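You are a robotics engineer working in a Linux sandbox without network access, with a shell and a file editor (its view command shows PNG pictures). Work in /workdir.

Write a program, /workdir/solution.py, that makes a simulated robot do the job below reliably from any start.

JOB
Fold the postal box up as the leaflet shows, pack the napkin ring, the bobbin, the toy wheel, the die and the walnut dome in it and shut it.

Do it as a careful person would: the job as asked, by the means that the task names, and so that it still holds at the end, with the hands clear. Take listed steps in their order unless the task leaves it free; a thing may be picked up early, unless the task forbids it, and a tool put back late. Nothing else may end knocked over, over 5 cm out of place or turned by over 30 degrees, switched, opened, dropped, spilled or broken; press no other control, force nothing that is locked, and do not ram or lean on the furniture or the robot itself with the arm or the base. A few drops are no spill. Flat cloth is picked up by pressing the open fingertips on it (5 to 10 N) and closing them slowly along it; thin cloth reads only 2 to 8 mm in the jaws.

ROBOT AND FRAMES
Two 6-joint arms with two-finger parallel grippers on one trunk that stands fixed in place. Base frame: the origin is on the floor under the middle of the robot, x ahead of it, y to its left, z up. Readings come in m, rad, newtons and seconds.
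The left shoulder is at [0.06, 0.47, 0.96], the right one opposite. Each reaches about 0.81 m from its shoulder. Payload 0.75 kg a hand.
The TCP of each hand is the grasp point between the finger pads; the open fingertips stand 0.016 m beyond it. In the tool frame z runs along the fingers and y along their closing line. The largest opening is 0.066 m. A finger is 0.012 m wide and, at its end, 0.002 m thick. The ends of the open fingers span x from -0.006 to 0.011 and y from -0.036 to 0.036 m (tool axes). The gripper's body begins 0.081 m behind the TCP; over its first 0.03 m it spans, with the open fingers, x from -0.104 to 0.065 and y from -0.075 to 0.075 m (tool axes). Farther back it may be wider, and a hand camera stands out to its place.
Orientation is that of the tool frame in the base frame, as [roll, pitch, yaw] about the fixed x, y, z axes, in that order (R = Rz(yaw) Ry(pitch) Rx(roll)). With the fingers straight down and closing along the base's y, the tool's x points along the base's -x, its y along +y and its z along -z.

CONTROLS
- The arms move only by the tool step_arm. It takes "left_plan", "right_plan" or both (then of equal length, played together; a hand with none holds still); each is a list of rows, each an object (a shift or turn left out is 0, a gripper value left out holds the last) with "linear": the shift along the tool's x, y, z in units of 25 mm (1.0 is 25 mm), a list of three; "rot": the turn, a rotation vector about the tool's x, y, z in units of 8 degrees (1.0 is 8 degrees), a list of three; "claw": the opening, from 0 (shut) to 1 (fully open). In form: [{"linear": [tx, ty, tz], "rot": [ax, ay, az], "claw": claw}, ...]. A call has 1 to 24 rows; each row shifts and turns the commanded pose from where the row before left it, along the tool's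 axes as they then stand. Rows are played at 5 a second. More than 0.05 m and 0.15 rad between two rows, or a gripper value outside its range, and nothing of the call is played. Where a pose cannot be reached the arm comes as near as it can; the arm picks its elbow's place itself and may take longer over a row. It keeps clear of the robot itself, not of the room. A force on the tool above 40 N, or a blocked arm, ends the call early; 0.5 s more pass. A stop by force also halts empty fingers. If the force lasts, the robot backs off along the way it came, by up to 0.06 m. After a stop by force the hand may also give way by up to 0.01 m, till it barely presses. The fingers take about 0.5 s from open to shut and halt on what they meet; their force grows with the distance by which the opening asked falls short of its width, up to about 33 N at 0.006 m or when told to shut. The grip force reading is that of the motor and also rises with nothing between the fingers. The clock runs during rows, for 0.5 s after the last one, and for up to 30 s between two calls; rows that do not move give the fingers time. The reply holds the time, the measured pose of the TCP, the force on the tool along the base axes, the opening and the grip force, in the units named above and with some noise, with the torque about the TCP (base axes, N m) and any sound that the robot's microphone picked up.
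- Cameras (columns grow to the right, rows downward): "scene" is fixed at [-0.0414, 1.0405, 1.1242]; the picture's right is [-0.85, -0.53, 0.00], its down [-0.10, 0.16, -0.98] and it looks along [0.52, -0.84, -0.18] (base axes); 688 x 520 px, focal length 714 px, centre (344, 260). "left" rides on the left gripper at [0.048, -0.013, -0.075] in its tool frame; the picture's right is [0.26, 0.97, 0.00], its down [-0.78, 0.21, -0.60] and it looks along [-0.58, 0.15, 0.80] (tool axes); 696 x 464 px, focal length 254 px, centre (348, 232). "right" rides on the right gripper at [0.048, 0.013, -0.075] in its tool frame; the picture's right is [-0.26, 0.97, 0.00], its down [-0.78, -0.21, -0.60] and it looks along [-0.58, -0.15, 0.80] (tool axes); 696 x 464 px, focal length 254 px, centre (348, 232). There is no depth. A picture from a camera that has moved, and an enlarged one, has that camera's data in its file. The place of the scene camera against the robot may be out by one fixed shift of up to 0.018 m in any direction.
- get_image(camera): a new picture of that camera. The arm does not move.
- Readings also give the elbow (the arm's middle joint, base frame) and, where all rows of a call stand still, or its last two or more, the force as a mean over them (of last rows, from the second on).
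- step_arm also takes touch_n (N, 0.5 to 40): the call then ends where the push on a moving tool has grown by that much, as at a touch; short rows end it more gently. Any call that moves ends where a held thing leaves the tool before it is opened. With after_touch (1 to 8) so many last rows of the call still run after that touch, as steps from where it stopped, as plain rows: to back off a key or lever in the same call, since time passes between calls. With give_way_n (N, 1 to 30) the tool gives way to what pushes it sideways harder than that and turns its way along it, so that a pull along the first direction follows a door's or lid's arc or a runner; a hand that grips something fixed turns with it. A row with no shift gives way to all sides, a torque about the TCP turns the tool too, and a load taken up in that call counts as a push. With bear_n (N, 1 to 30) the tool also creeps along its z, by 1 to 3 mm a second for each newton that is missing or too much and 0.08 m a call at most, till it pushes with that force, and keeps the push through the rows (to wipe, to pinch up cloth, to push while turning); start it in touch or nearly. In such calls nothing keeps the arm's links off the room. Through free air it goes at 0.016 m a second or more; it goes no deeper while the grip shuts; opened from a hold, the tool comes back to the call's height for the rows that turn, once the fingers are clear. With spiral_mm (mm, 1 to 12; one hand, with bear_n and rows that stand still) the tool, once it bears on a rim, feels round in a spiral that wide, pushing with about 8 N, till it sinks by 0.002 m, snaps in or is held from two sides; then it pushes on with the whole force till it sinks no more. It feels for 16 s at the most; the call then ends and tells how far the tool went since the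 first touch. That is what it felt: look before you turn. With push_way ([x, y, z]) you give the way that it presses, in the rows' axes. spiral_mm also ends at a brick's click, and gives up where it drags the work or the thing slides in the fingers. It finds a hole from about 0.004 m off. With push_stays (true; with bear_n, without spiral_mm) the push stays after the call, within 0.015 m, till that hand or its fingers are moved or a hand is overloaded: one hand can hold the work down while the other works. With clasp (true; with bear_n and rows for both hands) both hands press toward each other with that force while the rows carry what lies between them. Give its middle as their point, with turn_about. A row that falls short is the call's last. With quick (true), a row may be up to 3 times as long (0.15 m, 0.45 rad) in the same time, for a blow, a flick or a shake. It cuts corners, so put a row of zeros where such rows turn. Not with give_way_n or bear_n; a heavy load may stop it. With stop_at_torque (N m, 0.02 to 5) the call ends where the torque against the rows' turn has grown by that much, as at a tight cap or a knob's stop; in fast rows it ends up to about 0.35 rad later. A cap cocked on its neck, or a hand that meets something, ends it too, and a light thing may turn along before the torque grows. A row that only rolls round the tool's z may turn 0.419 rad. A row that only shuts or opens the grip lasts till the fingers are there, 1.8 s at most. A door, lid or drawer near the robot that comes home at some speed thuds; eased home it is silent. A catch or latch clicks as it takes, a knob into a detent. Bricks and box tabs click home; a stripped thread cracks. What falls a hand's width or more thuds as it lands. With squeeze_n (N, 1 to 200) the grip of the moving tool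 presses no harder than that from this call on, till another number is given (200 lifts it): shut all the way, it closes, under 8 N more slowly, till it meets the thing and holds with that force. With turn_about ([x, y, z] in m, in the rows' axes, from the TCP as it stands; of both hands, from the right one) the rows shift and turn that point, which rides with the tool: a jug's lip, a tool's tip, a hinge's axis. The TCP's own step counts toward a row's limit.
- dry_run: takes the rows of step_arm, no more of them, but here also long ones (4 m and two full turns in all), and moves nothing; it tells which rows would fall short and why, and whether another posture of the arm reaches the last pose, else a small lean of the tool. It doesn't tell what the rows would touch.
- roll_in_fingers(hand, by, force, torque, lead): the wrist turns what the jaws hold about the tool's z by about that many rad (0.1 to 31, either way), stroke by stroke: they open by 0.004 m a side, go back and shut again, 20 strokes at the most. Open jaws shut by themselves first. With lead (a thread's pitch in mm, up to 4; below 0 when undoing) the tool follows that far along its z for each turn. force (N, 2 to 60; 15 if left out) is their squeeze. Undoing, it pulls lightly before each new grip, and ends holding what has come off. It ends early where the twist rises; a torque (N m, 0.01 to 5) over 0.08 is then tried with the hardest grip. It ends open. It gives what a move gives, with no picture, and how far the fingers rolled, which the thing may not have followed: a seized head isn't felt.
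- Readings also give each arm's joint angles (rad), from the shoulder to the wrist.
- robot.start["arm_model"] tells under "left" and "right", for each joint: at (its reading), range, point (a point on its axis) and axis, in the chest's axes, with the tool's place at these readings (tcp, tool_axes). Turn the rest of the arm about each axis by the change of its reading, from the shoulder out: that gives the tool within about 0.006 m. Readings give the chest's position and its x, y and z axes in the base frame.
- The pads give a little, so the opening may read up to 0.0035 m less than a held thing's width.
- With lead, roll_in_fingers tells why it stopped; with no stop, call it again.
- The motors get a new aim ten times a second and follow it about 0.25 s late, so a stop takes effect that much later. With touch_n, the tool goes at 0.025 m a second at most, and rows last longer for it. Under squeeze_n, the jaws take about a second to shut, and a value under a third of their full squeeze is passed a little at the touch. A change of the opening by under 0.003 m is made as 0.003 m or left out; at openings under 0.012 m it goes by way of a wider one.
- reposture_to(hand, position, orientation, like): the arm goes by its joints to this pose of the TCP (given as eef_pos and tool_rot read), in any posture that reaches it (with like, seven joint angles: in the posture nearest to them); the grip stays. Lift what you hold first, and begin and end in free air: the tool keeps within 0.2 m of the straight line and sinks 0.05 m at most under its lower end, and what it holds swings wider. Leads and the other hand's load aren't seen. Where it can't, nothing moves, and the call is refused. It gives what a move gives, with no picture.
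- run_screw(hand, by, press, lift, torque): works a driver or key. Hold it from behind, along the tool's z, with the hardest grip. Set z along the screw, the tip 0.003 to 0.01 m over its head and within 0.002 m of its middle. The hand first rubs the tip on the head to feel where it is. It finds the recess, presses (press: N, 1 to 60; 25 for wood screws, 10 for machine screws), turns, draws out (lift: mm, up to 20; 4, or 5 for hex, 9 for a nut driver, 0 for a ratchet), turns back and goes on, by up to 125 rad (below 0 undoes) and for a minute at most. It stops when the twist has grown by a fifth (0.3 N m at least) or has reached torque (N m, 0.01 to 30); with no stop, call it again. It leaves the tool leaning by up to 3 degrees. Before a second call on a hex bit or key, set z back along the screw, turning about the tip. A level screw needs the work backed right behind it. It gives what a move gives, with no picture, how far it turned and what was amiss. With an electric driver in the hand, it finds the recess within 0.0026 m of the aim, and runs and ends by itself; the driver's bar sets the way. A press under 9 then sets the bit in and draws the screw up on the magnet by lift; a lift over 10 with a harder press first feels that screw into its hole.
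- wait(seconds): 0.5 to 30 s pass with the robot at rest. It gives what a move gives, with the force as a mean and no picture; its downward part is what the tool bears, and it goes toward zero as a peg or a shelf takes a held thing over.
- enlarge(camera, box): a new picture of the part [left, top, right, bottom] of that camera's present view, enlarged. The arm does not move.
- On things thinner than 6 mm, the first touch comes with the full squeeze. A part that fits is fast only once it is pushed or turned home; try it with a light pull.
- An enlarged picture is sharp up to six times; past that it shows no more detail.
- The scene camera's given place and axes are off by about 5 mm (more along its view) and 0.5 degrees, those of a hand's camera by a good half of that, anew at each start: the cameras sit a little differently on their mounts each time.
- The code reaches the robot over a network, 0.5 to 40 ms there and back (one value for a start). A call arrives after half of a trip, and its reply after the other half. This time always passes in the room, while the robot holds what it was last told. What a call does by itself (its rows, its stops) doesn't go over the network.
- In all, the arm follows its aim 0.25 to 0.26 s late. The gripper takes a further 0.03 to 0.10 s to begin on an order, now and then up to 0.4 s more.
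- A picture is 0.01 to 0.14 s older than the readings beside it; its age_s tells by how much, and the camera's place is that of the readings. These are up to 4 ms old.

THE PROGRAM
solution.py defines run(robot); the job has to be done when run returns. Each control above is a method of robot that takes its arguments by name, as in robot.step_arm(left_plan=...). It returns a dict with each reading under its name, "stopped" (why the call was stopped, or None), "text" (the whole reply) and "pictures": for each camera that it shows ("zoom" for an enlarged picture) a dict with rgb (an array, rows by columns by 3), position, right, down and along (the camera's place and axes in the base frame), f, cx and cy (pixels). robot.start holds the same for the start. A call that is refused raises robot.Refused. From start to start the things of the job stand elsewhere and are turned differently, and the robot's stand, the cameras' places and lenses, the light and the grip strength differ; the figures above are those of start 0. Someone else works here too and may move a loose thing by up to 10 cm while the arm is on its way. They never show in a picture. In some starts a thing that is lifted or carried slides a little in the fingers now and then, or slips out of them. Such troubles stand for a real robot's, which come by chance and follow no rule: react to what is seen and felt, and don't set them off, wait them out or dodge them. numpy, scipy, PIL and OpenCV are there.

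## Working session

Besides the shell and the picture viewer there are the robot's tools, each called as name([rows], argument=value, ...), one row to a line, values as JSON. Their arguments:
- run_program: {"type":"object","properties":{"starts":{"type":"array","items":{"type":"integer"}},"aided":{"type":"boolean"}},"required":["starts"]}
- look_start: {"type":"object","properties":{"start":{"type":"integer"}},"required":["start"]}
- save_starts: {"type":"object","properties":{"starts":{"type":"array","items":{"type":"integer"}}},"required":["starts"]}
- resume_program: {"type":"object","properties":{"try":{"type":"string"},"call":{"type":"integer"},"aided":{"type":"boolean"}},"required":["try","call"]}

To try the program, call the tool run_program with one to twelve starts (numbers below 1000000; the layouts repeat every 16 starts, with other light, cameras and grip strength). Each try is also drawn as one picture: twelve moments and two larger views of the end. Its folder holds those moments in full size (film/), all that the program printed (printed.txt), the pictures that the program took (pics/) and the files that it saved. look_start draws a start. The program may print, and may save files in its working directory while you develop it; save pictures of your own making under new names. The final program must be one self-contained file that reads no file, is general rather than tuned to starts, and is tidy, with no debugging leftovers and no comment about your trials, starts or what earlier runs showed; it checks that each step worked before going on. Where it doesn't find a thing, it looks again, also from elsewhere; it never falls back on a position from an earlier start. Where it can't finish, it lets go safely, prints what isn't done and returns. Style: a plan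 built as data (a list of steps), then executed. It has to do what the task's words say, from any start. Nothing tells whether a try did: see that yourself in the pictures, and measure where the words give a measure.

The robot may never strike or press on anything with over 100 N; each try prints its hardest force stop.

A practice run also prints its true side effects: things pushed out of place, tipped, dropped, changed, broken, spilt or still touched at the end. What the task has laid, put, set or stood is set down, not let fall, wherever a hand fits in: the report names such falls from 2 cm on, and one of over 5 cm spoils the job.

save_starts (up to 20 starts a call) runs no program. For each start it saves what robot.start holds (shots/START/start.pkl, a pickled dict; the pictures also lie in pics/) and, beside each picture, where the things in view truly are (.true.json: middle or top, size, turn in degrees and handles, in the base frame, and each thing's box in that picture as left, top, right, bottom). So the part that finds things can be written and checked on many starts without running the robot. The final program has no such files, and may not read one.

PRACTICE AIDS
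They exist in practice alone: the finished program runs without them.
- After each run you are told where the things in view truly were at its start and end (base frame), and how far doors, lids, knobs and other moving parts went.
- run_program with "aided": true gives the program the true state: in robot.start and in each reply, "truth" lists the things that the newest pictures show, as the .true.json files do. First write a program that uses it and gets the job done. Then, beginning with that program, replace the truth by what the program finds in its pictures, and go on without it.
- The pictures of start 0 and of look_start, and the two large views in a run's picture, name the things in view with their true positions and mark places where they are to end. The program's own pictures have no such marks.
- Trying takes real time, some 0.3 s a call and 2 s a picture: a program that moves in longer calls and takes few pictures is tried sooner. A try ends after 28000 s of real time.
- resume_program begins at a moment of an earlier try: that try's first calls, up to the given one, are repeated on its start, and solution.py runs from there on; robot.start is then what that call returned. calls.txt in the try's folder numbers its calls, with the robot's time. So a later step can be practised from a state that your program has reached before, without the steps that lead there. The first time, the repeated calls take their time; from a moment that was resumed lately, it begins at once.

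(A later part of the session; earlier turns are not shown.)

```bash
cd /workdir; cat src/e_space.py src/f_world.py src/g_survey.py
```

```text
# ---------------------------------------------------------------- room for the arms
# A solid is (centre, axes, half sizes, radius of its upright corners).

HAND_BLOCKS = [((-20, 20), (-75, 75), (88, 125)),               # x, y and distance from the fingertips, mm: rail,
               ((20, 65), (-25, 25), (88, 125)),                # hand camera,
               ((-75, -20), (-35, 35), (100, 130)),             # bracket,
               ((-120, -75), (-30, 30), (110, 155)),            # its end
               ((-35, 35), (-35, 35), (125, 216))]              # and wrist


def block(low, high, R=np.eye(3), origin=np.zeros(3), corner=0.0):
    low, high = np.array(low, float), np.array(high, float)
    return origin + R @ (low + high) / 2, R, np.abs(high - low) / 2, corner


def hand_points(step):
    grids = [np.meshgrid(*[np.linspace(a, b, int(np.ceil((b - a) / step)) + 1) for a, b in spans])
             for spans in HAND_BLOCKS]
    return (np.vstack([np.stack(g, -1).reshape(-1, 3) for g in grids]) * [1, 1, -1] + [0, 0, 16]) * MM


BODY, CORNERS = hand_points(22), hand_points(76)
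FINGERS = np.array([(x, s * y, 16 - h) for s in (1, -1) for h in range(0, 89, 8)
                    for x in (max(-21, -2 - 0.36 * h), 2.7, min(18, 7.6 + 0.2 * h))
                    for y in (0.1 * h + 0.01, min(25, 2.7 + 0.43 * h))]) * MM
ROBOT = [block((-0.3, -0.61, 0.78), (0.178, 0.61, 0.84))]
ROBOT += [block((-0.03, y - 0.09, 0.84), (0.15, y + 0.09, 0.93), corner=0.09) for y in (0.47, -0.47)]


def placed(pts, p, R):
    """Points of the tool frame at each of many tool poses."""
    return p[..., None, :] + pts @ np.swapaxes(R, -1, -2)


def fingers_at(p, R, opening):
    return placed(FINGERS + np.sign(FINGERS) * Y_ * np.asarray(opening)[..., None, None] / 2, p, R)


def distance(pts, solids):
    """How far each point is from the nearest solid; below 0 inside one."""
    flat = np.ascontiguousarray(pts.reshape(-1, 3).T, "f4")
    least = np.ones(flat.shape[1], "f4")
    for centre, R, half, corner in solids:
        edge = np.float32(half - [corner, corner, 0])[:, None]
        x, y, z = np.abs(np.float32(R.T) @ flat - np.float32(centre @ R)[:, None]) - edge
        across = np.maximum(x, y)
        if corner:
            across = np.hypot(np.maximum(x, 0), np.maximum(y, 0)) + np.minimum(across, 0) - corner
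        least = np.minimum(least, np.maximum(across, z))
    return least.reshape(pts.shape[:-1])


def hand_solids(p, R, opening):
    fingers = ((-21, 18), (-opening / MM / 2 - 22, opening / MM / 2 + 22), (30, 88))
    tips = ((-12, 13), (-opening / MM / 2 - 12, opening / MM / 2 + 12), (0, 30))
    return [block(*((np.array(spans).T * [1, 1, -1] + [0, 0, 16]) * MM), R, p)
            for spans in [*HAND_BLOCKS, fingers, tips]]


def panel_solids(angles, thick, skip=()):
    """The panels that stand off the table, in the box frame."""
    solids = []
    for name, (R, t) in panel_frames(angles).items():
        poly = PANELS[name]["poly"]
        if name not in skip and (poly @ R[2, :2] + t[2]).max() > 6 * MM:
            solids.append(block((*poly.min(0), -thick), (*poly.max(0), thick), R, t))
    return solids


def link_points(hand, q, p, R):
    """Points along the middle of the forearm and the upper arm."""
    waist, lift = q[..., 0] * (-1 if hand == "left" else 1), q[..., 1]
    out = 0.06 * np.cos(lift) + 0.3 * np.sin(lift)
    elbow = np.stack([out * np.cos(waist), out * np.sin(waist), 0.3 * np.cos(lift) - 0.06 * np.sin(lift)], -1)
    wrist = p - 0.2 * R[..., 2] - shoulder(hand)
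    pts = [elbow + (wrist - elbow) * t for t in np.linspace(0, 1, 7)] + [elbow * 0.8, elbow * 0.6]
    return shoulder(hand) + np.stack(pts, -2)


def joint_margin(q):
    """How far a run of postures stays from the joints' ends and from where the arm is straight, rad."""
    low, high = np.array([-2.9, -1.6, 0.42, -2.9, 0.22, -2.95]), np.array([2.9, 1.15, 2.9, 2.9, 2.1, 2.95])
    margin = (np.minimum(q - low, high - q) * [1, 2, 1, 1, 1, 1]).min((-1, -2))
    leap = np.abs(np.diff(q, axis=-2)).max((-1, -2), initial=0)
    return np.where(leap < 2.2, np.nan_to_num(margin, nan=-1), -1)


def tool_at(at, along, closing, finger=0, opening=0.0):
    """The pose (p, R, opening) that puts a fingertip, or the point between the tips, at a place."""
    R = axes(np.array(along, float), np.array(closing, float))
    return np.array(at, float) - R @ (TIP + Y_ * finger * opening / 2), R, opening


def level(angle):
    return np.array([np.cos(angle), np.sin(angle), 0.0])


def leaning(angle, towards):
    """The direction of the fingers when the hand leans by an angle towards a level direction."""
    return -UP * np.cos(angle) - towards * np.sin(angle)


def raised(pose, by):
    return (pose[0] + UP * by, *pose[1:])


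class Way:
    """One way to do a step: the poses that the hand passes (box frame), its cost and its own figures."""

    def __init__(self, poses, cost, support=(), **figures):
        self.cost = cost
        self.support = np.array(support, float).reshape(-1, 3)  # points that need the table under them
        self.p, self.R, self.opening = (np.array(part) for part in zip(*poses))
        self.role, self.holders = None, ()                      # for two hands: "front" or "back", the other's ways
        self.body = placed(BODY, self.p, self.R)
        self.fingers = fingers_at(self.p, self.R, self.opening)
        self.outline = np.vstack([*placed(CORNERS, self.p, self.R), *self.fingers[:, ::7]])
        self.__dict__.update(figures)

    def pose(self, k):
        return self.p[k], self.R[k], self.opening[k]

    def room(self, solids, for_fingers=()):
        """The least gap of the hand's body to the table and to solids, and of its fingers to others."""
        return min(self.body[..., 2].min() - 8 * MM, distance(self.body, solids).min(),
                   distance(self.fingers, for_fingers).min())

    def held_by(self, role, holders, upto=None):
        """Make this a way for two hands, with those holders that its first poses keep clear of."""
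        mine = [solid for k in range(len(self.p[:upto])) for solid in hand_solids(*self.pose(k))]
        theirs = np.array([np.vstack([holder.body[-1], holder.fingers[-1, ::3]]) for holder in holders])
        self.role, self.holders = role, np.flatnonzero(distance(theirs, mine).min(1) > 12 * MM)
        self.all_holders = holders
        return self


# ---------------------------------------------------------------- what the robot knows

LOCAL = np.r_[[0.7 * MM] * 3, [0.2 * DEG] * 3]                  # pose error that changes from place to place
ARM_ERRORS = np.r_[np.array([0.3, 0.6, 0.8, 1, 1.8, 3.5]) * DEG, [1 * MM] * 3, [2.5 * MM] * 3, LOCAL]
HANDS = ("left", "right")
SIGHT = unit([-0.13, 0, 1])                                     # where a hand camera sees clear of the fingers
ITEMS = {"napkin ring": (42, 28), "bobbin": (34, 32), "toy wheel": (41, 20), "die": (30, 30),
         "walnut dome": (40, 28)}                               # width and height, mm


def box_frame(place):
    """Origin and axes of the box frame for a place (x, y, heading), or for many."""
    x, y, heading = np.moveaxis(np.asarray(place, float), -1, 0)
    c, s, zero = np.cos(heading), np.sin(heading), 0 * x
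    B = np.stack([np.stack(row, -1) for row in ((c, -s, zero), (s, c, zero), (zero, zero, zero + 1))], -2)
    return np.stack([x, y, zero + TABLE + HALF], -1), B


def item_solid(name, at, floor=TABLE):
    width, height = np.array(ITEMS[name]) * MM
    radius = width / 2 * (1.35 if name == "die" else 1)
    return block((-radius, -radius, 0), (radius, radius, height), origin=np.r_[at[:2], floor], corner=radius)


class World:
    """The arms, the box and the things round it; one filter follows the arms' errors and the box's place."""

    def __init__(self, robot):
        self.robot = robot
        self.x = np.zeros(39)
        self.P = np.diag(np.r_[ARM_ERRORS, ARM_ERRORS, 0, 0, 0] ** 2)
        self.arms = {hand: Arm(robot, hand, self.x[18 * k:18 * k + 18]) for k, hand in enumerate(HANDS)}
        self.angles = dict.fromkeys(NAMES[1:], 0.0)
        self.table = None                                       # the top as a solid
        self.fixed = list(ROBOT)                                # solids to keep clear of
        self.items = {}                                         # x, y and turn of each thing that lies on the table
        self.packed = {}                                        # the same of each that lies in the box

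    @property
    def place(self):
        return self.x[36:]

    def to_base(self, pose):
        t, B = box_frame(self.place)
        return (t + B @ pose[0], B @ pose[1], *pose[2:])

    def to_box(self, pose):
        t, B = box_frame(self.place)
        return ((pose[0] - t) @ B, B.T @ pose[1], *pose[2:])

    def point_in_box(self, at):
        t, B = box_frame(self.place)
        return (at - t) @ B

    def disturbed(self, shift=5 * MM, spin=2 * DEG):
        """The box may have moved by about so much."""
        self.P[36:, 36:] += np.diag([shift, shift, spin]) ** 2

    def shift(self, place):
        """The box, and what is in it, has gone to another place."""
        local = {name: self.point_in_box(np.r_[at[:2], 0]) for name, at in self.packed.items()}
        self.place[:] = place
        for name, at in local.items():
            self.packed[name][:2] = self.to_base((at, np.eye(3)))[0][:2]

    def camera(self, hand):
        arm = self.arms[hand]
        p, R = arm.pose()
        return p + R @ arm.mount[0], R @ arm.mount[1]

    def picture(self, hand):
        return self.robot.get_image(camera=hand)["pictures"][hand]

    def fit(self, hand, view, free=(), reaches=(24, 16, 10, 6, 4, 3), spread=8 * DEG):
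        """Fit the card's edges in a hand's picture. Gives the fit and what the filter needs to take it in."""
        arm, k = self.arms[hand], 18 * HANDS.index(hand)
        keep, arm.travel, near = np.exp(-arm.travel / 0.7), 0.0, slice(k + 12, k + 18)
        self.x[near] *= keep
        self.P[near] *= keep
        self.P[:, near] *= keep
        self.P[near, near] += np.diag(LOCAL ** 2) * (1 - keep ** 2)
        (p, R), (t, B), c = arm.pose(), box_frame(self.place), self.camera(hand)[0]
        H, lever = np.zeros((6, 39)), np.eye(6)
        lever[:3, 3:] = -skew(c - p)
        H[:, k:k + 6], H[:, near] = lever @ forward(hand, arm.q)[2], lever
        H[:3, k + 6:k + 9], H[:3, k + 9:k + 12] = R, np.eye(3)
        H[0, 36] = H[1, 37] = H[5, 38] = -1
        H[:3, 38] = -cross(UP, c - t)
        H = np.vstack([B.T @ H[:3], B.T @ H[3:]])
        prior = np.eye(6 + len(free)) * spread ** 2
        prior[:6, :6] = S = H @ self.P @ H.T + np.diag([0.2 * MM] * 3 + [0.05 * DEG] * 3) ** 2
        fit = view.fit(*self.to_box(self.camera(hand)), self.angles, free, prior, reaches)
        return fit and dict(fit, gain=self.P @ H.T @ np.linalg.inv(S), prior=S)

    def take_in(self, fit):
        self.x += fit["gain"] @ fit["x"][:6]
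        self.P -= fit["gain"] @ (fit["prior"] - fit["cov"][:6, :6]) @ fit["gain"].T
        self.angles = fit["angles"]

    # ---- moves in free air

    def obstacles(self, hand, but=None, arms=True, thick=4 * MM):
        """All solids that this arm has to keep clear of."""
        t, B = box_frame(self.place)
        solids = self.fixed + [(t + B @ c, B @ R, half, 0) for c, R, half, _ in panel_solids(self.angles, thick)]
        solids += [item_solid(name, at) for name, at in {**self.items, **self.packed}.items() if name != but]
        if arms:
            other = self.arms[HANDS[hand == "left"]]
            solids += [block(at - 0.035, at + 0.035) for at in link_points(other.hand, other.q, *other.pose())]
            solids += hand_solids(*other.pose(), other.width)
        return solids

    def gaps(self, hand, p, R, opening):
        """How far the arm stays from everything at each of these tool poses."""
        solids = self.obstacles(hand)
        pts = np.concatenate([placed(BODY, p, R), fingers_at(p, R, opening)], -2)
        links = link_points(hand, np.nan_to_num(self.arms[hand].joints_for(p, R)), p, R)
        return np.minimum(np.minimum(distance(pts, solids), pts[..., 2] - TABLE).min(-1),
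                          distance(links, solids).min(-1) - 0.035)

    def travel(self, hand, pose):
        """Bring a hand to a pose (p, R, opening) of the base frame, over whatever stands between."""
        arm = self.arms[hand]
        start, end = arm.goal, arm.joints_for(*pose[:2])
        if np.isnan(end).any():
            raise Failed(f"out of the {hand} arm's reach")
        best = None
        for up in (0, 0.12, 0.25, 0.4, 0.6, 0.85):
            for back in (0, 0.35, 0.7)[:3 if up else 1]:
                lift = up * np.array([0, -1, back, 0, 0.3 * back, 0])
                corners = np.array([start, start + lift, end + lift, end])
                qs = np.vstack([np.linspace(a, b, int(np.abs(b - a).max() / 0.06) + 2)
                                for a, b in zip(corners, corners[1:])])
                p, R = (np.array(part) for part in zip(*map(arm.pose, qs)))
                gaps = self.gaps(hand, p, R, max(arm.width, pose[2]))
                ends = np.minimum(gaps[0] + 0.3 * np.linalg.norm(p - p[0], axis=1),
                                  gaps[-1] + 0.3 * np.linalg.norm(p - p[-1], axis=1))
                short = (np.minimum(ends - 3 * MM, 35 * MM) - gaps).max()
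                if best is None or short < best[0] - 2 * MM:
                    best = short, gaps.min() - min(gaps[0], gaps[-1], 0), corners[1:]
            if best[0] <= 0:
                break
        if best[1] < -2 * MM:
            raise Failed(f"the {hand} arm has no free way")
        arm.swing(best[2], pose[2])

    def ferry(self, hand, name, pose, height):
        """Carry a thing level to a pose, round the raised lid and whatever else stands higher."""
        arm, solids = self.arms[hand], self.obstacles(hand, name)
        (p0, R0), (p1, R1) = arm.pose(arm.goal), pose
        spin = wrap(np.arctan2(*(R1 @ R0.T)[1::-1, 0]))
        tip0, tip1, ts = p0 + R0 @ TIP, p1 + R1 @ TIP, np.linspace(0, 1, 25)[:, None]
        tip0[2], side, best = tip1[2], cross(UP, unit(tip1 - tip0 + 1e-6)), (-9, None)
        for bulge, whole in product((0, 0.06, -0.06, 0.12, -0.12, 0.2, -0.2), (0, -np.sign(spin))):
            tips = tip0 + (tip1 - tip0) * ts + side * bulge * np.sin(np.pi * ts)
            R = box_frame(ts * UP * (spin + 2 * np.pi * whole))[1] @ R0
            p = tips - R @ TIP
            q = arm.joints_for(p, R)
            if joint_margin(q) > -0.05 and np.abs(q[-1] - arm.joints_for(p1, R1)).max() < 0.1:
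                load = tips * [1, 1, 0] + UP * (TABLE + height + 0.024)
                gap = min(distance(placed(BODY, p, R), solids).min() - 0.012, distance(load, solids).min() - 0.024,
                          distance(fingers_at(p, R, arm.width), solids).min() - 0.005)
                score = min(gap, 0.004) - 0.01 * abs(bulge) - 0.002 * abs(whole)
                best = max(best, (score, list(zip(p, R))), key=lambda option: option[0])
        if best[0] < -0.008:
            raise Failed(f"there is no way to carry the {name}")
        arm.move(best[1][:1] + best[1][2::2], step=25 * MM, spin=8 * DEG, free=True)

    def rest(self, hand):
        """Draw an arm back over the robot's deck."""
        pose = tool_at(np.r_[shoulder(hand)[:2] + (0.22, 0), 1.08], -UP, Y_, 0, OPEN)
        if np.linalg.norm(self.arms[hand].pose()[0] - pose[0]) > 0.03:
            self.travel(hand, pose)

    def vantage(self, target, reach, hands=HANDS, across=None, lowest=0.0, way=None):
        """The best hand and pose to see a point from so far, the picture's width along a direction if given."""
        best = (-1, None, None)
        for hand in hands:
            arm, poses, costs = self.arms[hand], [], []
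            home = unit((shoulder(hand) - target) * [1, 1, 0])
            sights = [(way, 0)] if way is not None else [(leaning(a * DEG, home), a / 100) for a in range(0, 61, 12)]
            for (sight, cost), yaw in product(sights, np.arange(-180, 180, 20) * DEG):
                R = axes(sight, level(yaw)) @ axes(SIGHT, arm.mount[1][:, 0]).T
                poses.append((target - reach * sight - R @ arm.mount[0], R))
                costs.append(cost + (0 if across is None else 2 * (1 - abs(level(yaw) @ across))))
            p, R = (np.array(part) for part in zip(*poses))
            q = arm.joints_for(p, R)
            score = np.minimum(joint_margin(q[:, None]) / 0.1, self.gaps(hand, p, R, OPEN) / 0.025)
            score = np.where((score > 1) & (p[:, 2] > lowest), 3 - np.array(costs), -1)
            score -= np.nan_to_num(np.abs(q - arm.goal).max(1)) * 0.15
            if score.max() > best[0]:
                best = score.max(), hand, (p[score.argmax()], R[score.argmax()], OPEN)
        return best[1:]


# ---------------------------------------------------------------- finding the box and the table

CELL = 4 * MM
GRID = np.stack([*np.meshgrid(np.arange(-0.1, 1.1, CELL), np.arange(-0.9, 0.9, CELL), indexing="ij")], -1)
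GRID = np.dstack([GRID, np.full(GRID.shape[:2], TABLE)])


def on_table(view, c, R, image):
    """An image as it lies on the table's plane, and which cells of it the picture shows."""
    px, depth = project(view.pic, c, R, GRID)
    mx, my = px.astype("f4").transpose(2, 0, 1)
    hidden = cv2.remap(view.robot, mx, my, cv2.INTER_NEAREST, borderValue=1)
    return cv2.remap(image, mx, my, cv2.INTER_LINEAR), (hidden == 0) & (depth > 0.02)


def card_map(view, c, R):
    """1 where the table's plane shows card, -1 where it shows something cold, 0 where nothing is known."""
    warmth, seen = on_table(view, c, R, view.warmth)
    return np.clip(warmth / 0.06, -1, 1) * seen


def search_box(evidence, angles, eye, near, headings, span):
    """The place of the box whose outline, as seen from the eye, best fits a card map; with a score up to 1."""
    best, frames, half = (-1, near), panel_frames(angles), 100
    allowed = np.linalg.norm(GRID[..., :2] - near[:2], axis=2) <= span
    padded = cv2.copyMakeBorder(evidence.astype("f4"), *[half] * 4, cv2.BORDER_CONSTANT)
    rows, columns = (np.flatnonzero(allowed.any(k)) for k in (1, 0))
    window = np.s_[rows[0]:rows[-1] + 1, columns[0]:columns[-1] + 1]
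    padded = padded[rows[0]:rows[-1] + 1 + 2 * half, columns[0]:columns[-1] + 1 + 2 * half]
    for heading in headings:
        t, B = box_frame([*near[:2], heading])
        mask = np.zeros((2 * half + 1,) * 2, "u1")
        for name, (R, at) in frames.items():
            pts = (PANELS[name]["poly"] @ R[:, :2].T + at) @ B.T + t
            pts = eye + (pts - eye) * ((eye[2] - TABLE) / np.maximum(eye[2] - pts[:, 2], 0.02))[:, None]
            cv2.fillPoly(mask, [np.round(((pts - t)[:, 1::-1] / CELL + half) * 8).astype("i4")], 1, shift=3)
        ring = cv2.dilate(mask, cv2.getStructuringElement(cv2.MORPH_ELLIPSE, (11, 11))) - mask
        pattern = (mask / mask.sum() - ring / max(ring.sum(), 1)).astype("f4") / 2
        score = np.where(allowed[window], cv2.matchTemplate(padded, pattern, cv2.TM_CCORR), -1)
        if score.max() > best[0]:
            best = score.max(), np.r_[GRID[window].reshape(-1, 3)[score.argmax(), :2], heading]
    return best
```

```bash
cd /workdir; cat src/i_fold.py
```

```text
# ---------------------------------------------------------------- folding a panel with one hand
# One fingertip pins the card beside the crease while the other takes the panel's edge up and over.
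# Figures here are in mm and degrees.

LEVERS = {"side": 43, "wing": 35, "flap": 34, "inner wall": 43.5, "front wall": 45}


def sin(degrees):
    return np.sin(degrees * DEG)


def cos(degrees):
    return np.cos(degrees * DEG)


def bend(angles, name):
    """How far a panel is folded. The inner wall's two creases count as one."""
    return (angles[name] + (name == "inner wall") * angles["wall top"]) / DEG


def bent(angles, name, degrees):
    if name == "inner wall":
        return {**angles, name: degrees * DEG / 2, "wall top": degrees * DEG / 2}
    return {**angles, name: degrees * DEG}


def springs_back(name, peak):
    """The angle that a panel comes to rest at after being folded so far."""
    return 0.585 * (peak - (28 if name == "inner wall" else 14)) + 3


def jaw_gap(length, angle, pin, tilt):
    """The opening at which the outer finger touches the panel, the inner tip being so far from the crease."""
    along, normal = np.array([cos(angle), sin(angle)]), np.array([sin(angle), -cos(angle)])
    pts = np.r_[np.linspace(0, length, 200)[:, None] * along + 1.5 * normal, [length * along - 1.5 * normal]]
    across, up = ((pts - (-pin, 1.5)) @ [[cos(tilt), -sin(tilt)], [sin(tilt), cos(tilt)]]).T
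    return np.max((across - np.tan(5.5 * DEG) * up)[up >= 0], initial=0)


def following(length, pin, start, first_tilt, tilt):
    """The panel's angle while its edge keeps its place on the tilting finger."""
    up = length * sin(start - first_tilt) + pin * (sin(tilt) - sin(first_tilt))
    return tilt + np.arcsin(np.clip(up / length, -1, 1)) / DEG


def prying(length, pin, start, first_tilt, most):
    """The tilts that lift the edge till closing the fingers can take over."""
    tilts = [first_tilt]
    while tilts[-1] < most and (len(tilts) < 3 or following(length, pin, start, first_tilt, tilts[-1]) - tilts[-1] < 38):
        tilts.append(min(most, tilts[-1] + min(1 + 0.25 * (tilts[-1] - first_tilt), 3)))
    return tilts[1:]


def rolling(length, pin, tilt, angle, end, most):
    """Pairs of tilt and panel angle that roll the panel over."""
    def on_arc(a):
        return np.arctan2(0.6 * length * sin(a), pin + 0.6 * length * cos(a)) / DEG

    top = min(most, on_arc(np.arange(90, 180)).max())
    angles = np.linspace(angle, end, int(max((top - tilt) / 3.5, (end - angle) / 7)) + 2)[1:]
    ramp = tilt + (top - tilt) * np.minimum((angles - angle) / max(min(end, top + 65) - angle, 25), 1)
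    return np.column_stack([np.where(angles > 125, np.minimum(ramp, on_arc(angles)), ramp), angles])


class Jaws:
    """Poses of a hand that closes across a crease. Places are given outwards and upwards from the crease."""

    def __init__(self, name, angles, along, flip, lean):
        two = name == "inner wall"
        at, self.out, self.up, self.axis = crease("wall top" if two else name, angles)
        self.at = at + (self.axis * along + self.out * 3.5 * two) * MM
        self.flip, self.lean = flip, lean

    def inner(self, tilt, opening, out, up=None):
        T = turn(self.axis * tilt * DEG)
        R = axes(T @ -self.up, self.flip * (T @ self.out)) @ turn(Y_ * self.lean * DEG)
        up = (1.5 + max(0, 2 * sin(tilt)) if up is None else up) + 4.8 * abs(sin(self.lean))
        return self.at + (self.out * out + self.up * up) * MM - R @ (TIP - Y_ * self.flip * opening * MM / 2), R, opening * MM

    def outer(self, tilt, opening, out, up=-1.5):
        return self.inner(tilt, opening, out - opening * cos(tilt), up - opening * sin(tilt))

    def tip(self, world, arm, finger):
        """Where the inner (-1) or outer (1) fingertip is."""
        at = (world.point_in_box(arm.tip(finger * self.flip)) - self.at) / MM
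        return at @ self.out, at @ self.up - 4.8 * abs(sin(self.lean))


class Fold:
    """One stroke, repeated if need be, that leaves a panel resting at no less than an angle."""

    tries = 4

    def __init__(self, name, least, aim=None):
        self.name, self.least, self.aim = name, least, aim or least + 8
        self.length = next(length for kind, length in LEVERS.items() if kind in name)
        self.what = f"fold the {name} to {least} degrees"
        self.extra = 0.0                                        # what the last stroke fell short by

    def done(self, world):
        return bend(world.angles, self.name) >= self.least

    def result(self, angles):
        return bent(angles, self.name, max(self.aim, bend(angles, self.name)))

    def reach(self, start):
        """Where the outer tip comes down, the opening, the first tilt and the angle that the stroke ends at."""
        out = self.length * cos(start) + 4 + 2 * sin(start) + 5 * (self.name == "front wall" and start < 10)
        opening = min(66, out + self.length + 2)
        end = 180 if opening - out > 0.85 * self.length else 135
        if self.least > 75:
            end = min(end, (self.aim + self.extra - springs_back(self.name, 0)) / 0.585 + 4)
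        return out, opening, -np.arcsin(3 / opening) / DEG, end

    def ways(self, angles):
        start = bend(angles, self.name)
        out, opening, first, end = self.reach(start)
        pin, ways = opening - out, []
        others = panel_solids(angles, 8 * MM, [NAMES[k] for k in CARRIED[self.name]])
        near = panel_solids(angles, 3 * MM, [NAMES[k] for k in CARRIED[self.name]] + ["wall top", "inner wall"])
        tilts = (27,) if self.name == "front wall" else (44, 39, 34) if start < 50 else (35, 30)
        places = (0,) if "wall" in self.name else (0, 25, -25)
        for most, along, flip, lean in product(tilts, places, (1, -1), (0, 10, -10, 20, -20, 30, -30)):
            jaws = Jaws(self.name, angles, along, flip, lean)
            last = 35 if self.name == "front wall" else min(end, most + 90)
            poses = [jaws.outer(first, opening, out, 60), jaws.outer(first, opening, out),
                     jaws.inner(most * 0.6, opening - 10, -pin), jaws.inner(most, jaw_gap(self.length, last, pin, most), -pin)]
            cost = (abs(lean) / 40) ** 2 + abs(along) / 250 + (tilts[0] - most) / 35
            way = Way(poses, cost, [jaws.at, jaws.at - jaws.out * pin * MM], jaws=jaws, most=most)
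            if way.room(others, near) > 0:
                ways.append(way)
        return ways

    def do(self, world, way):
        arm, jaws, length = world.arms[way.hand], way.jaws, self.length
        out, opening, tilt, end = self.reach(bend(world.angles, self.name))
        world.travel(arm.hand, world.to_base(jaws.outer(tilt, opening, out, 60)))
        world.look(arm.hand, [self.name])
        start = angle = bend(world.angles, self.name)
        if self.done(world):
            return
        out, opening, tilt, end = self.reach(start)
        self.come_down(world, arm, jaws, tilt, opening, out)
        pin = -jaws.tip(world, arm, -1)[0]
        inner = -pin
        if start - tilt < 38:
            tilt, angle, inner = self.pry(world, arm, jaws, start, tilt, pin, way.most)
        if angle - tilt > 33 and self.name != "front wall":
            tilt, angle = self.roll(world, arm, jaws, tilt, angle, pin, inner, end, way.most)
        opening, inner = min(66, arm.width / MM + 8), jaws.tip(world, arm, -1)[0]
        arm.opening = arm.width + MM
        arm.press([world.to_base(jaws.inner(tilt, opening, inner))], 12, -jaws.flip)
        arm.move([world.to_base(jaws.inner(tilt, opening, inner, 10)), world.to_base(jaws.inner(0, 66, inner, 60))],
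                 step=10 * MM, spin=5 * DEG)
        world.angles = bent(world.angles, self.name, max(start, springs_back(self.name, angle)))
        world.disturbed()
        world.inspect(arm.hand, [self.name])
        if start > 50:
            self.extra = np.clip(self.extra + self.aim - bend(world.angles, self.name), 0, 12)

    @staticmethod
    def come_down(world, arm, jaws, tilt, opening, out):
        def at(up=-1.5):
            return world.to_base(jaws.outer(tilt, opening, out, up))

        arm.move([at(10)], free=True)
        arm.settle(*at(8)[:2], tries=1)
        arm.move([at()], step=3 * MM, rest=0)
        arm.press([at()], 14)
        arm.bear(at(), 28, -0.4 * jaws.flip)
        note(world, arm, "down")

    def pry(self, world, arm, jaws, start, first, pin, most):
        """Pinch the edge lightly and tilt the hand about the inner tip."""
        def gap(t):
            return jaw_gap(self.length, following(self.length, pin, start, first, t), pin, t)

        squeeze, tilt = 13 - 0.15 * (start - first), first
        arm.grip((gap(first) - 10) * MM, squeeze_n=squeeze)
        for _ in range(3):
            if arm.squeeze < 0.6 * squeeze:
                arm.grip(arm.opening)
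        inner, inwards = jaws.tip(world, arm, -1)[0], -box_frame(world.place)[1] @ jaws.out
        tilts = prying(self.length, pin, start, first, most)
        for part in np.array_split(tilts, max(1, len(tilts) // 3)):
            off = arm.width / MM - gap(tilt)
            shut = min(arm.opening, (gap(part[-1]) + off - 6) * MM)
            shut = arm.opening if arm.opening - shut < 0.1 * MM else min(shut, arm.opening - 3.1 * MM)
            arm.play([(arm.joints_for(*world.to_base(jaws.inner(t, gap(t) + off, inner))[:2]), shut, 28, -jaws.flip,
                       inwards * np.interp(t - first, (0, 3, 8, 28), (0, 6, 6, 4))) for t in part],
                     squeeze_n=max(4, squeeze - 0.27 * max(0, part.mean())))
            arm.adapt(28)
            tilt = part[-1]
            note(world, arm, f"pry {tilt:.0f} {gap(tilt) + off:.1f}", 2)
            if arm.width / MM - gap(tilt) - off < -4:
                break
        return tilt, following(self.length, pin, start, first, tilt), inner

    def roll(self, world, arm, jaws, tilt, angle, pin, inner, end, most):
        """Close the fingers to take the panel over, then let it come back slowly."""
        def at(t, a, tight=1.5):
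            gap = min(66, jaw_gap(self.length, a, pin, t))
            return *world.to_base(jaws.inner(t, gap - tight / 2, inner))[:2], max(gap - tight, 0) * MM

        angles = np.arange(angle, max(end, angle + 1))
        angle = angles[np.argmin([abs(jaw_gap(self.length, a, pin, tilt) - arm.width / MM) for a in angles])]
        arm.opening, path, passed = arm.width, rolling(self.length, pin, tilt, angle, max(end, angle + 1), most), []
        for part in np.array_split(path, (len(path) + 3) // 4):
            arm.press([at(*step) for step in part], 24, -jaws.flip, squeeze_n=12, spin=5 * DEG)
            passed += list(part)
            note(world, arm, f"roll {part[-1][0]:.0f} {part[-1][1]:.0f} {arm.opening / MM:.1f}", 2)
            if arm.width - arm.opening > 5 * MM:
                break
        peak, arm.opening = passed[-1][1], arm.width
        loose = max(max(t for t, _ in passed) + 35, springs_back(self.name, peak) + 8)
        back = [step for step in passed[::-1] if step[1] > loose][1::2]
        back.append((back[-1][0] if back else passed[-1][0], min(loose, peak)))
        arm.press([at(*step, 0) for step in back], 15, -jaws.flip, spin=6 * DEG, step=8 * MM)
        return back[-1][0], peak


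class Ear:
    """Take an ear by its faces and swing it in about its upright crease, far enough to stay."""

    tries = 3
    GRIP = 36, 25                                               # from the crease and from the base

    def __init__(self, name):
        self.name, self.side = name, name.split()[0] + " side"
        self.what = f"turn the {name} in"

    def done(self, world):
        return bend(world.angles, self.name) > 70

    def result(self, angles):
        return bent(angles, self.name, 80)

    def pose(self, flip, upright, side, angle, lift=0.0, pitch=0.0, opening=0.0):
        u, v = 1 if "front" in self.name else -1, 1 if "right" in self.name else -1
        E = panel_frames({self.side: upright * DEG, self.name: angle * DEG})[self.name][0]
        R = turn(unit(cross(E @ (u, 0, 0), UP)) * pitch * DEG) @ axes(E @ (0, -v, 0), flip * E[:, 2])
        E, t = panel_frames({self.side: side * DEG, self.name: angle * DEG})[self.name]
        at = E @ (u * (83.2 + self.GRIP[0]), v * (81.5 + self.GRIP[1]), 0) * MM + t
        return at - R @ TIP + UP * lift * MM, R, opening * MM

    def ways(self, angles):
        start, middle = bend(angles, self.name), PANELS[self.name]["at"] * [0.8, 0.65, 0]
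        return [Way([self.pose(flip, 90, 88, start, 45, 0, 30)]
                    + [self.pose(flip, 90, 88, a) for a in np.linspace(start, 163, 6)]
                    + [self.pose(flip, 90, 88, 92, 50, 0, 24)], 0, [middle], flip=flip) for flip in (1, -1)]

    def do(self, world, way):
        arm = world.arms[way.hand]

        def at(*figures):
            return world.to_base(self.pose(way.flip, side + 4, *figures))

        rest, start = bend(world.angles, self.side), bend(world.angles, self.name)
        side = np.clip(rest, 83, 87)
        world.travel(arm.hand, at(rest, start, 45, 0, 30))
        world.look(arm.hand, [self.side, self.name])
        if self.done(world):
            return
        rest, start = bend(world.angles, self.side), bend(world.angles, self.name)
        arm.move([at(rest, start, 22, -4.5, 30)], free=True)
        arm.move([at(rest, start, 0, -4.5, 30)], free=True)
        arm.grip(0, squeeze_n=200)
        note(world, arm, "grip")
        if not 0.8 * MM < arm.width < 4.5 * MM:
            raise Failed("the ear is not in the fingers")
        arm.move([at(side, start + 4, 6, 4.5)], rest=0)
        arm.move([at(side, start + a, 6, 4.5 + 0.075 * a) for a in (12, 20, 28, 36, 44)],
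                 spin=8.3 * DEG, step=0.03, rest=0)
        there = [at(side, a, np.interp(a, (44, 100), (6, 3)), np.interp(a, (44, 100), (7.8, 3.6)))
                 for a in np.linspace(start + 44, 163, 16)[1:]]
        arm.move(there, spin=8.3 * DEG, step=12 * MM, rest=0)
        note(world, arm, "over", 2)
        arm.move([at(side, a, 3, 2.7) for a in np.linspace(163, 92, 10)[1:]], spin=8.3 * DEG, step=10 * MM, rest=0)
        arm.move([at(side, 92, 2, 0, 24)])
        arm.move([at(side, 92, 50, 0, 24)], step=12 * MM)
        world.angles = self.result(world.angles)
        world.disturbed(10 * MM, 4 * DEG)
        world.inspect(arm.hand, [self.side, self.name])
```

```bash
cd /workdir; cat src/j_two.py src/k_items.py
```

```text
# ---------------------------------------------------------------- steps for two hands
# The card springs back harder than the box is heavy, so one hand pins the box while the other works.

def pins(spots, solids, for_fingers):
    """Ways to pin the box with shut fingertips at one of these points (mm)."""
    ways = []
    for spot, lean, side, yaw in product(spots, (0, 12, 22, 32, 41), range(0, 360, 30), range(0, 360, 90)):
        if lean or side < 90:
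            at = np.array(spot) * MM + UP * 4.8 * MM * sin(lean)
            pose = tool_at(at, leaning(lean * DEG, level(side * DEG)), level((side + yaw) * DEG), 0, 4 * MM)
            way = Way([raised(pose, 0.06), pose], (lean / 60) ** 2, [at * [1, 1, 0]])
            if way.room(solids, for_fingers) > 0:
                ways.append(way)
    return ways


def pin(world, way, force, shove=np.zeros(3)):
    arm = world.arms[way.hand]
    world.travel(arm.hand, world.to_base(way.pose(0)))
    world.look(arm.hand)
    pose = world.to_base(way.pose(1))
    arm.move([raised(pose, 10 * MM)], step=12 * MM, free=True)
    arm.settle(*raised(pose, 7 * MM)[:2], tries=1)
    arm.move([pose], step=4 * MM, rest=0)
    arm.press([pose], 0.6 * force)
    arm.bear(pose, force)
    note(world, arm, "pin")
    if arm.force[2] < 0.5 * force or arm.pose()[0][2] < pose[0][2] - 8 * MM:
        raise Failed("the box is not pinned")


def unpin(world, way, away):
    arm = world.arms[way.hand]
    p, R = arm.pose(arm.goal)
    away = box_frame(world.place)[1] @ away
    arm.move([(p + UP * 0.015, R), (p + UP * 0.06 + away * 0.02, R), (p + UP * 0.075 + away * 0.07, R)], step=20 * MM)


class Lock:
    """Sweep the front wall up with the outer fingertip and roll the inner wall over the ears with the inner."""

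    tries = 4
    what = "lock the front wall"
    WALLS = ["front wall", "wall top", "inner wall"]

    def done(self, world):
        return bend(world.angles, "front wall") > 78 and bend(world.angles, "inner wall") > 166

    def result(self, angles):
        return {**angles, **dict.fromkeys([*self.WALLS, "right front ear", "left front ear"], 90 * DEG)}

    @staticmethod
    def path(jaws, start, tilt):
        """Poses that come down, sweep the wall up, hook the inner wall and roll it over."""
        def hooked(angle, height):
            inner = np.array([-5 - 26 * sin(angle) + 1.5 * cos(angle), 43 + 26 * cos(angle) + 1.5 * sin(angle)])
            across, rise = (1, height) - inner
            return jaws.outer(max(np.arctan2(rise, across) / DEG, tilt), np.hypot(across, rise), 1, height)

        first = max(3, start - 18)
        clear = 34 * cos(first) + 19, max(4, 34 * sin(first))
        sweep = np.linspace(first, 90, 13)
        return ([jaws.outer(tilt, 66, clear[0] + 4, clear[1] + 46), jaws.outer(tilt, 66, *clear)],
                [jaws.outer(tilt, 66, 34 * cos(a) + sin(a), 34 * sin(a) + 1.5 * cos(a)) for a in sweep], sweep,
                [jaws.outer(tilt, 42, 1, 34)] + [hooked(a, 34) for a in (62, 75, 88, 100)],
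                [hooked(a, h) for a, h in ((112, 30), (124, 26), (136, 22), (148, 19), (160, 17), (172, 15.5))])

    def ways(self, angles):
        solids = panel_solids(angles, 8 * MM)
        holders = pins([(0, 0, 1.5), (-20, 0, 1.5)], solids, panel_solids(angles, 4 * MM))
        ways = []
        for tilt, flip, lean in product((-45, -37), (1, -1), range(-36, 37, 9)):
            jaws = Jaws("front wall", angles, 0, flip, lean)
            down, sweep, _, hook, roll = self.path(jaws, bend(angles, "front wall"), tilt)
            way = Way([*down, sweep[0], sweep[-1], hook[-1], roll[2], roll[-1], raised(roll[-1], 0.06)],
                      (lean / 50) ** 2 + (tilt + 45) / 40, [jaws.at], jaws=jaws, tilt=tilt)
            if way.room(solids) > 0:
                ways.append(way.held_by("front", holders, 5))
        return ways

    def do(self, world, way):
        arm, jaws = world.arms[way.hand], way.jaws

        def path():
            down, sweep, angles, hook, roll = self.path(jaws, bend(world.angles, "front wall"), way.tilt)
            return [[world.to_base(pose) for pose in part] for part in (down, sweep, hook, roll)], angles

        world.travel(arm.hand, path()[0][0][0])
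        pin(world, way.holder, 25)
        world.look(arm.hand, self.WALLS)
        (down, sweep, hook, roll), angles = path()
        inwards = -box_frame(world.place)[1] @ jaws.out
        arm.move([raised(down[1], 8 * MM)], free=True)
        arm.move([down[1]], free=True)
        arm.push(sweep, [10 * min(1, k / 3) * (inwards * sin(a) + UP * cos(a)) for k, a in enumerate(angles)], jaws.flip)
        note(world, arm, "swept", 2)
        arm.insist(sweep[-1], 10 * inwards, jaws.flip)
        note(world, arm, "upright", 2)
        arm.push(hook, [np.interp(k, (1, 4), (10, 3)) * inwards - np.interp(k, (1, 4), (0, 10)) * UP
                        for k in range(len(hook))], 0, squeeze_n=200)
        note(world, arm, "hooked", 2)
        unpin(world, way.holder, -X_)
        for k, pose in enumerate(roll):
            arm.push([pose], [np.interp(k, (0, 5), (10, 4)) * -UP], 0)
            note(world, arm, "rolled", 2)
        arm.grip(0)
        note(world, arm, "squeezed", 2)
        arm.grip(26 * MM)
        p, R = arm.pose()
        arm.move([(p + UP * 0.085, R)], step=12 * MM)
        world.angles = self.result(world.angles)
        world.disturbed(8 * MM, 3 * DEG)
        world.inspect(arm.hand, self.WALLS)
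        world.rest(way.holder.hand)


class Lift:
    """Take the lid by its flap and lift it till its end stays off the table."""

    tries = 3
    what = "lift the lid"

    def done(self, world):
        return bend(world.angles, "back wall") > 15

    def result(self, angles):
        return {**angles, "back wall": 24 * DEG}

    @staticmethod
    def pose(angles, back, along, flip, lean, out=15.0, opening=0.0):
        lag = np.interp(back, (20, 50), (0, 14))
        E, t = panel_frames({**angles, "back wall": back * DEG})["lid flap"]
        at = E @ (-292.4 - out, along, 0) * MM + t
        R = turn(Y_ * -lag * DEG) @ axes(E[:, 0], flip * E[:, 2]) @ turn(Y_ * lean * DEG)
        return at - R @ TIP, R, opening * MM

    def ways(self, angles):
        solids, start = panel_solids(angles, 8 * MM), bend(angles, "back wall")
        holders, ways = pins([(0, 0, 1.5), (25, 0, 1.5)], solids, panel_solids(angles, 4 * MM)), []
        for top, along, flip, lean in product((50, 42), (0, 25, -25), (1, -1), (0, 12, -12, 24, -24)):
            grip = along, flip, lean
            way = Way([self.pose(angles, start, *grip, 65, 30), *(self.pose(angles, b, *grip) for b in (start, 25, top)),
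                       self.pose(angles, 25, *grip, 65, 30)],
                      (lean / 45) ** 2 + abs(along) / 200 + (50 - top) / 40, [(-0.08, 0, 0)], grip=grip, top=top)
            if way.room(panel_solids(angles, 8 * MM)) > 0:
                ways.append(way.held_by("back", holders))
        return ways

    def do(self, world, way):
        arm = world.arms[way.hand]

        def at(back, *more):
            return world.to_base(self.pose(world.angles, back, *way.grip, *more))

        start = bend(world.angles, "back wall")
        world.travel(arm.hand, at(start, 65, 30))
        pin(world, way.holder, 20)
        world.look(arm.hand, ["lid flap"])
        arm.move([at(start, 42, 30)], free=True)
        arm.move([at(start, 15, 30)], free=True)
        arm.grip(0, squeeze_n=200)
        note(world, arm, "grip", 2)
        if not 0.8 * MM < arm.width < 4.5 * MM:
            raise Failed("the flap is not in the fingers")
        arm.move([at(back) for back in np.linspace(start, way.top, 14)[1:]], step=15 * MM)
        note(world, arm, "top", 2)
        rest = springs_back("back wall", way.top - 4)
        arm.move([at(back) for back in np.linspace(way.top, rest, 6)[1:]], step=20 * MM)
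        arm.grip(30 * MM)
        arm.move([at(rest, 65, 30)], step=12 * MM)
        unpin(world, way.holder, X_)
        world.angles = {**world.angles, "back wall": rest * DEG}
        world.disturbed()
        world.inspect(arm.hand, ["back wall", "lid", "lid flap"])


class Swing:
    """Push the lid from behind with shut fingertips: till the back wall stands, or on till the box is shut."""

    tries = 3

    def __init__(self, shut):
        self.shut = shut
        self.what = "shut the lid" if shut else "raise the back wall"

    def done(self, world):
        back, lid = bend(world.angles, "back wall"), bend(world.angles, "lid")
        return back + lid > 174 if self.shut else back > 38

    def result(self, angles):
        return {**angles, "back wall": (90 if self.shut else 46) * DEG, "lid": 90 * DEG * self.shut}

    @staticmethod
    def pose(back, lid, flip, side, lean, off=0.0):
        """The pose that holds the lid at these angles, or stays so many mm behind it."""
        E, t = panel_frames({"back wall": back * DEG, "lid": lid * DEG})["lid"]
        lean = np.interp(back + lid, (90, 180), (lean, 8))
        slope = min(lean - (11.5 if flip < 0 else 20), 90 - back - lid)
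        at = E @ (-292.4, 0, -1.5) * MM + t + (28 * np.array([sin(slope), 0, -cos(slope)]) - off * X_) * MM
        R = turn(X_ * side * DEG) @ axes(leaning(lean * DEG, -X_), flip * Y_)
        return at - R @ (TIP - X_ * flip * 4.8 * MM * np.interp(back + lid, (150, 180), (1, 0))), R, 6 * MM

    def course(self, angles):
        """The back wall's and the lid's angles along the way."""
        back, lid = bend(angles, "back wall"), bend(angles, "lid")
        rising = np.linspace((back, lid), (88, max(lid, 11) + 30 * (lid > 20)), int((88 - back) / 5) + 2)
        return np.vstack([rising, np.linspace(rising[-1], (88, 92), 17)[1:]]) if self.shut else rising

    def ways(self, angles):
        course, ways = self.course(angles), []
        held = course[course.sum(1) <= 136]
        passed = [solid for back, lid in held[::-4] for solid in panel_solids(
            {**angles, "back wall": back * DEG, "lid": lid * DEG}, 10 * MM)]
        spots = [(83.2, v, 44.5) for v in (0, 35, -35)] if self.shut else [(0, 0, 1.5), (25, 0, 1.5)]
        holders = pins(spots, passed, panel_solids(angles, 4 * MM, Lock.WALLS + NAMES[1:7] if self.shut else ()))
        for flip, side, lean in product((1, -1), (0, 15, -15, 28, -28), (34, 24, 14)[self.shut:][:2]):
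            hand = flip, side, lean
            first = self.pose(*course[0], *hand, 15)
            poses = [raised(first, 0.05), first, *(self.pose(*step, *hand) for step in held[::-4][::-1])]
            upto = len(poses)
            poses += [self.pose(*step, *hand) for step in course[len(held):][::-4][::-1]]
            cost = (side / 55) ** 2 + (lean < (20 if self.shut else 30)) * 0.15 + (flip > 0) * 0.1
            way = Way(poses, cost, [(-0.08, 0, 0), (0.08, 0, 0)], figures=hand)
            if way.room(panel_solids(angles, 6 * MM)) > 0:
                ways.append(way.held_by("back", holders, upto))
        return ways

    def do(self, world, way):
        arm = world.arms[way.hand]

        def at(step, off=0.0):
            return world.to_base(self.pose(*step, *way.figures, off))

        world.travel(arm.hand, raised(at(self.course(world.angles)[0], 15), 0.05))
        pin(world, way.holder, 22)
        world.look(arm.hand, ["back wall", "lid"])
        course = self.course(world.angles)
        held, free = course[course.sum(1) <= 136], course[course.sum(1) > 136]
        arm.move([at(course[0], 15)], step=10 * MM, free=True)
        for part in np.array_split(held, 3):
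            arm.move([at(step) for step in part], step=18 * MM, rest=0)
            note(world, arm, f"swing {part[-1].round()}", 2)
        if self.shut:
            unpin(world, way.holder, X_)
            for part in np.array_split(free, 4):
                arm.move([at(step) for step in part], step=10 * MM, rest=0)
                note(world, arm, f"swing {part[-1].round()}", 2)
            arm.bear(at((88, 92)), 14)
            note(world, arm, "pressed", 2)
            arm.move([raised(at((88, 92)), 0.09)])
        else:
            back = np.linspace(held[-1], (44, 0), 9)[1:]
            arm.move([at(step) for step in back] + [at(back[-1], 15), raised(at(back[-1], 15), 0.05)], step=20 * MM)
            unpin(world, way.holder, X_)
        world.angles = self.result(world.angles)
        world.disturbed()
        world.inspect(arm.hand, ["back wall", "lid"])


# ---------------------------------------------------------------- carrying the things

GRIPS = {"napkin ring": (15, 7), "bobbin": (28, 10), "toy wheel": (12, 5), "die": (17, 7),
         "walnut dome": (10, 3)}                                # height of the hold and the tips' way past it, mm
LEANS = (0, 12, -12, 24, -24, 34, -34, 43, -43)
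YAWS = np.arange(0, 360, 15) * DEG
OVER_THINGS, OVER_WALLS = 40 * MM, 52 * MM


def holding(name, at, lean, yaws, floor=TABLE):
    """Tool poses that hold a thing standing at a place, closing along each of the yaws."""
    R = box_frame(np.outer(yaws, UP))[1] @ axes(-UP, X_) @ turn(Y_ * lean * DEG)
    height, past = np.array(GRIPS[name]) * MM
    return np.asarray(at)[..., None, :2] @ np.eye(2, 3) + UP * (floor + height) + R @ (UP * past - TIP), R


def hold_scores(world, hand, name, at, lean, yaws, opening, floor=TABLE):
    """How well a hand can hold a thing at a place, at each yaw; 1 is ample."""
    p, R = holding(name, at, lean, yaws, floor)
    p, R = np.stack([p, p + UP * 0.06], 1), np.stack([R, R], 1)
    q = world.arms[hand].joints_for(p, R)
    score = np.minimum(joint_margin(q) / 0.12, 1.3)
    i = np.flatnonzero(score > 0)
    if len(i):
        solids = world.obstacles(hand, but=name, arms=False, thick=HALF)
        gaps = [distance(placed(BODY, p[i], R[i]), solids) / 0.02, distance(fingers_at(p[i], R[i], opening), solids) / 0.006,
                (distance(link_points(hand, q[i], p[i], R[i]), solids) - 0.035) / 0.02,
                (placed(CORNERS, p[i], R[i])[..., 2] - TABLE) / 0.02]
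        score[i] = np.min([score[i], *(gap.min((1, 2)) for gap in gaps)], 0)
    return score - (lean / 75) ** 2


def pick_yaws(world, name):
    return wrap(world.items[name][2] + np.arange(4) * np.pi / 2) if name == "die" else YAWS


def picks(world, name, at=None):
    """The best score and yaw of each hand and lean that can pick a thing up."""
    found, yaws = {}, pick_yaws(world, name) if at is None else YAWS
    for hand, lean in product(HANDS, LEANS):
        score = hold_scores(world, hand, name, world.items[name] if at is None else at, lean, yaws,
                            min(OPEN, ITEMS[name][0] * MM + 0.022))
        if score.max() > 0:
            found[hand, lean] = score, yaws
    return found


def transport(world, name, options, to, floor=TABLE):
    """The best (score, hand, lean, yaw at the thing, yaw at the place) to bring a thing to a place."""
    best = (0, None)
    for (hand, lean), (first, yaws) in options.items():
        if first.max() > best[0]:
            second = hold_scores(world, hand, name, to, lean, YAWS, ITEMS[name][0] * MM + 0.008, floor)
            arm = world.arms[hand]
            qa, qb = (np.nan_to_num(arm.joints_for(*holding(name, at, lean, y)))
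                      for at, y in ((world.items[name], yaws), (to, YAWS)))
            score = np.minimum(first[:, None], second) - 0.06 * np.abs(qa[:, None] - qb).max(2)
            score -= 0.01 * np.abs(qa - arm.goal).max(1)[:, None]
            i, j = np.unravel_index(score.argmax(), score.shape)
            if score[i, j] > best[0]:
                best = score[i, j], hand, lean, yaws[i], YAWS[j]
    return best if best[1] else None


def carry(world, name, to, slot=None):
    """Bring a thing to a place on the table, or to a slot in the box."""
    width, floor = ITEMS[name][0] * MM, TABLE + 2 * HALF * (slot is not None)

    def pose(at, yaw, level_of, up=0.0):
        p, R = holding(name, at, lean, [yaw], level_of)
        return p[0] + UP * up, R[0]

    for _ in range(4):
        choice = transport(world, name, picks(world, name), to, floor)
        if choice is None:
            raise Failed(f"no hand can bring the {name} there")
        _, hand, lean, yaw, last_yaw = choice
        arm, was, wide = world.arms[hand], world.items[name].copy(), min(OPEN, width + 0.022)
        world.rest(HANDS[hand == "left"])
        world.travel(hand, (*pose(was, yaw, TABLE, 0.06), OPEN))
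        world.spot(hand, name)
        if np.linalg.norm((world.items[name] - was)[:2]) < 12 * MM:
            break
    else:
        raise Failed(f"the {name} does not stay put")
    at = world.items[name]
    if name == "die":
        yaw += wrap(4 * (at[2] - yaw)) / 4
    arm.move([(*pose(at, yaw, TABLE, 0.03), wide)], free=True)
    arm.move([pose(at, yaw, TABLE)], free=True)
    arm.grip(0, squeeze_n=18)
    note(world, arm, "took " + name, 2)
    if abs(arm.width - width + 1.5 * MM) > 6 * MM:
        raise Failed(f"the {name} is not in the fingers")
    held, low = arm.width, arm.pose()[0][2] - pose(at, yaw, TABLE)[0][2]

    def check():
        if arm.width < held - 5 * MM:
            world.lost(name, arm.tip())
            raise Failed(f"the {name} slipped out")

    arm.move([pose(at, yaw, TABLE, OVER_THINGS + low)], step=10 * MM)
    check()
    high = OVER_WALLS if slot is not None or bend(world.angles, "right side") > 10 else OVER_THINGS
    world.ferry(hand, name, pose(to, last_yaw, TABLE, high + low), high + low)
    check()
    if slot is not None:
        heading = world.place[2]
        world.look(hand)
        to, last_yaw = world.to_base((np.r_[slot, 0], np.eye(3)))[0], last_yaw + world.place[2] - heading
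    arm.move([pose(to, last_yaw, floor, 12 * MM + low)], free=True)
    arm.move([pose(to, last_yaw, floor, low - MM)], step=3 * MM)
    check()
    arm.grip(min(OPEN, held + 0.009), squeeze_n=200)
    arm.move([pose(to, last_yaw, floor, 0.07)], step=10 * MM)
    note(world, arm, "left " + name, 2)
    world.items[name] = np.r_[to[:2], at[2] + last_yaw - yaw]
    if slot is not None:
        world.packed[name] = world.items.pop(name)
    return hand


class Pack:
    """Set a thing down in the box. The things stand in two rows, and the fingers close across the rows."""

    tries = 4
    ROWS = {"napkin ring": (-32, 0), "bobbin": (-32, 45), "toy wheel": (32, -25), "die": (-32, -45),
            "walnut dome": (32, 25)}

    def __init__(self, name):
        self.name, self.what = name, f"pack the {name}"

    def done(self, world):
        return self.name in world.packed

    def result(self, angles):
        return angles

    def ways(self, angles):
        ways = []
        for quarter, flip, lean in product(range(4), (0, np.pi), LEANS):
            yaw = quarter * np.pi / 2
            shift = np.sign(holding("die", (0, 0), lean, [yaw + flip])[1][0, :, 2] * abs(lean)) @ np.diag([1, 1, 0])
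            shift = level(yaw + np.pi / 2) * (shift @ level(yaw + np.pi / 2)) * min(abs(lean) / 4, 6)
            slots = {name: (level(yaw) * a + level(yaw + np.pi / 2) * b + shift - 2 * X_)[:2] * MM
                     for name, (a, b) in self.ROWS.items()}
            poses = [(*(part[0] for part in holding(name, slot, lean, [yaw + flip], HALF)), (ITEMS[name][0] + 8) * MM)
                     for name, slot in slots.items()]
            way = Way(poses + [raised(poses[0], 0.06)], (lean / 50) ** 2, [(0, 0, 0)], slots=slots)
            if way.room(panel_solids(angles, 10 * MM), panel_solids(angles, HALF)) > 0:
                ways.append(way)
        return ways
```

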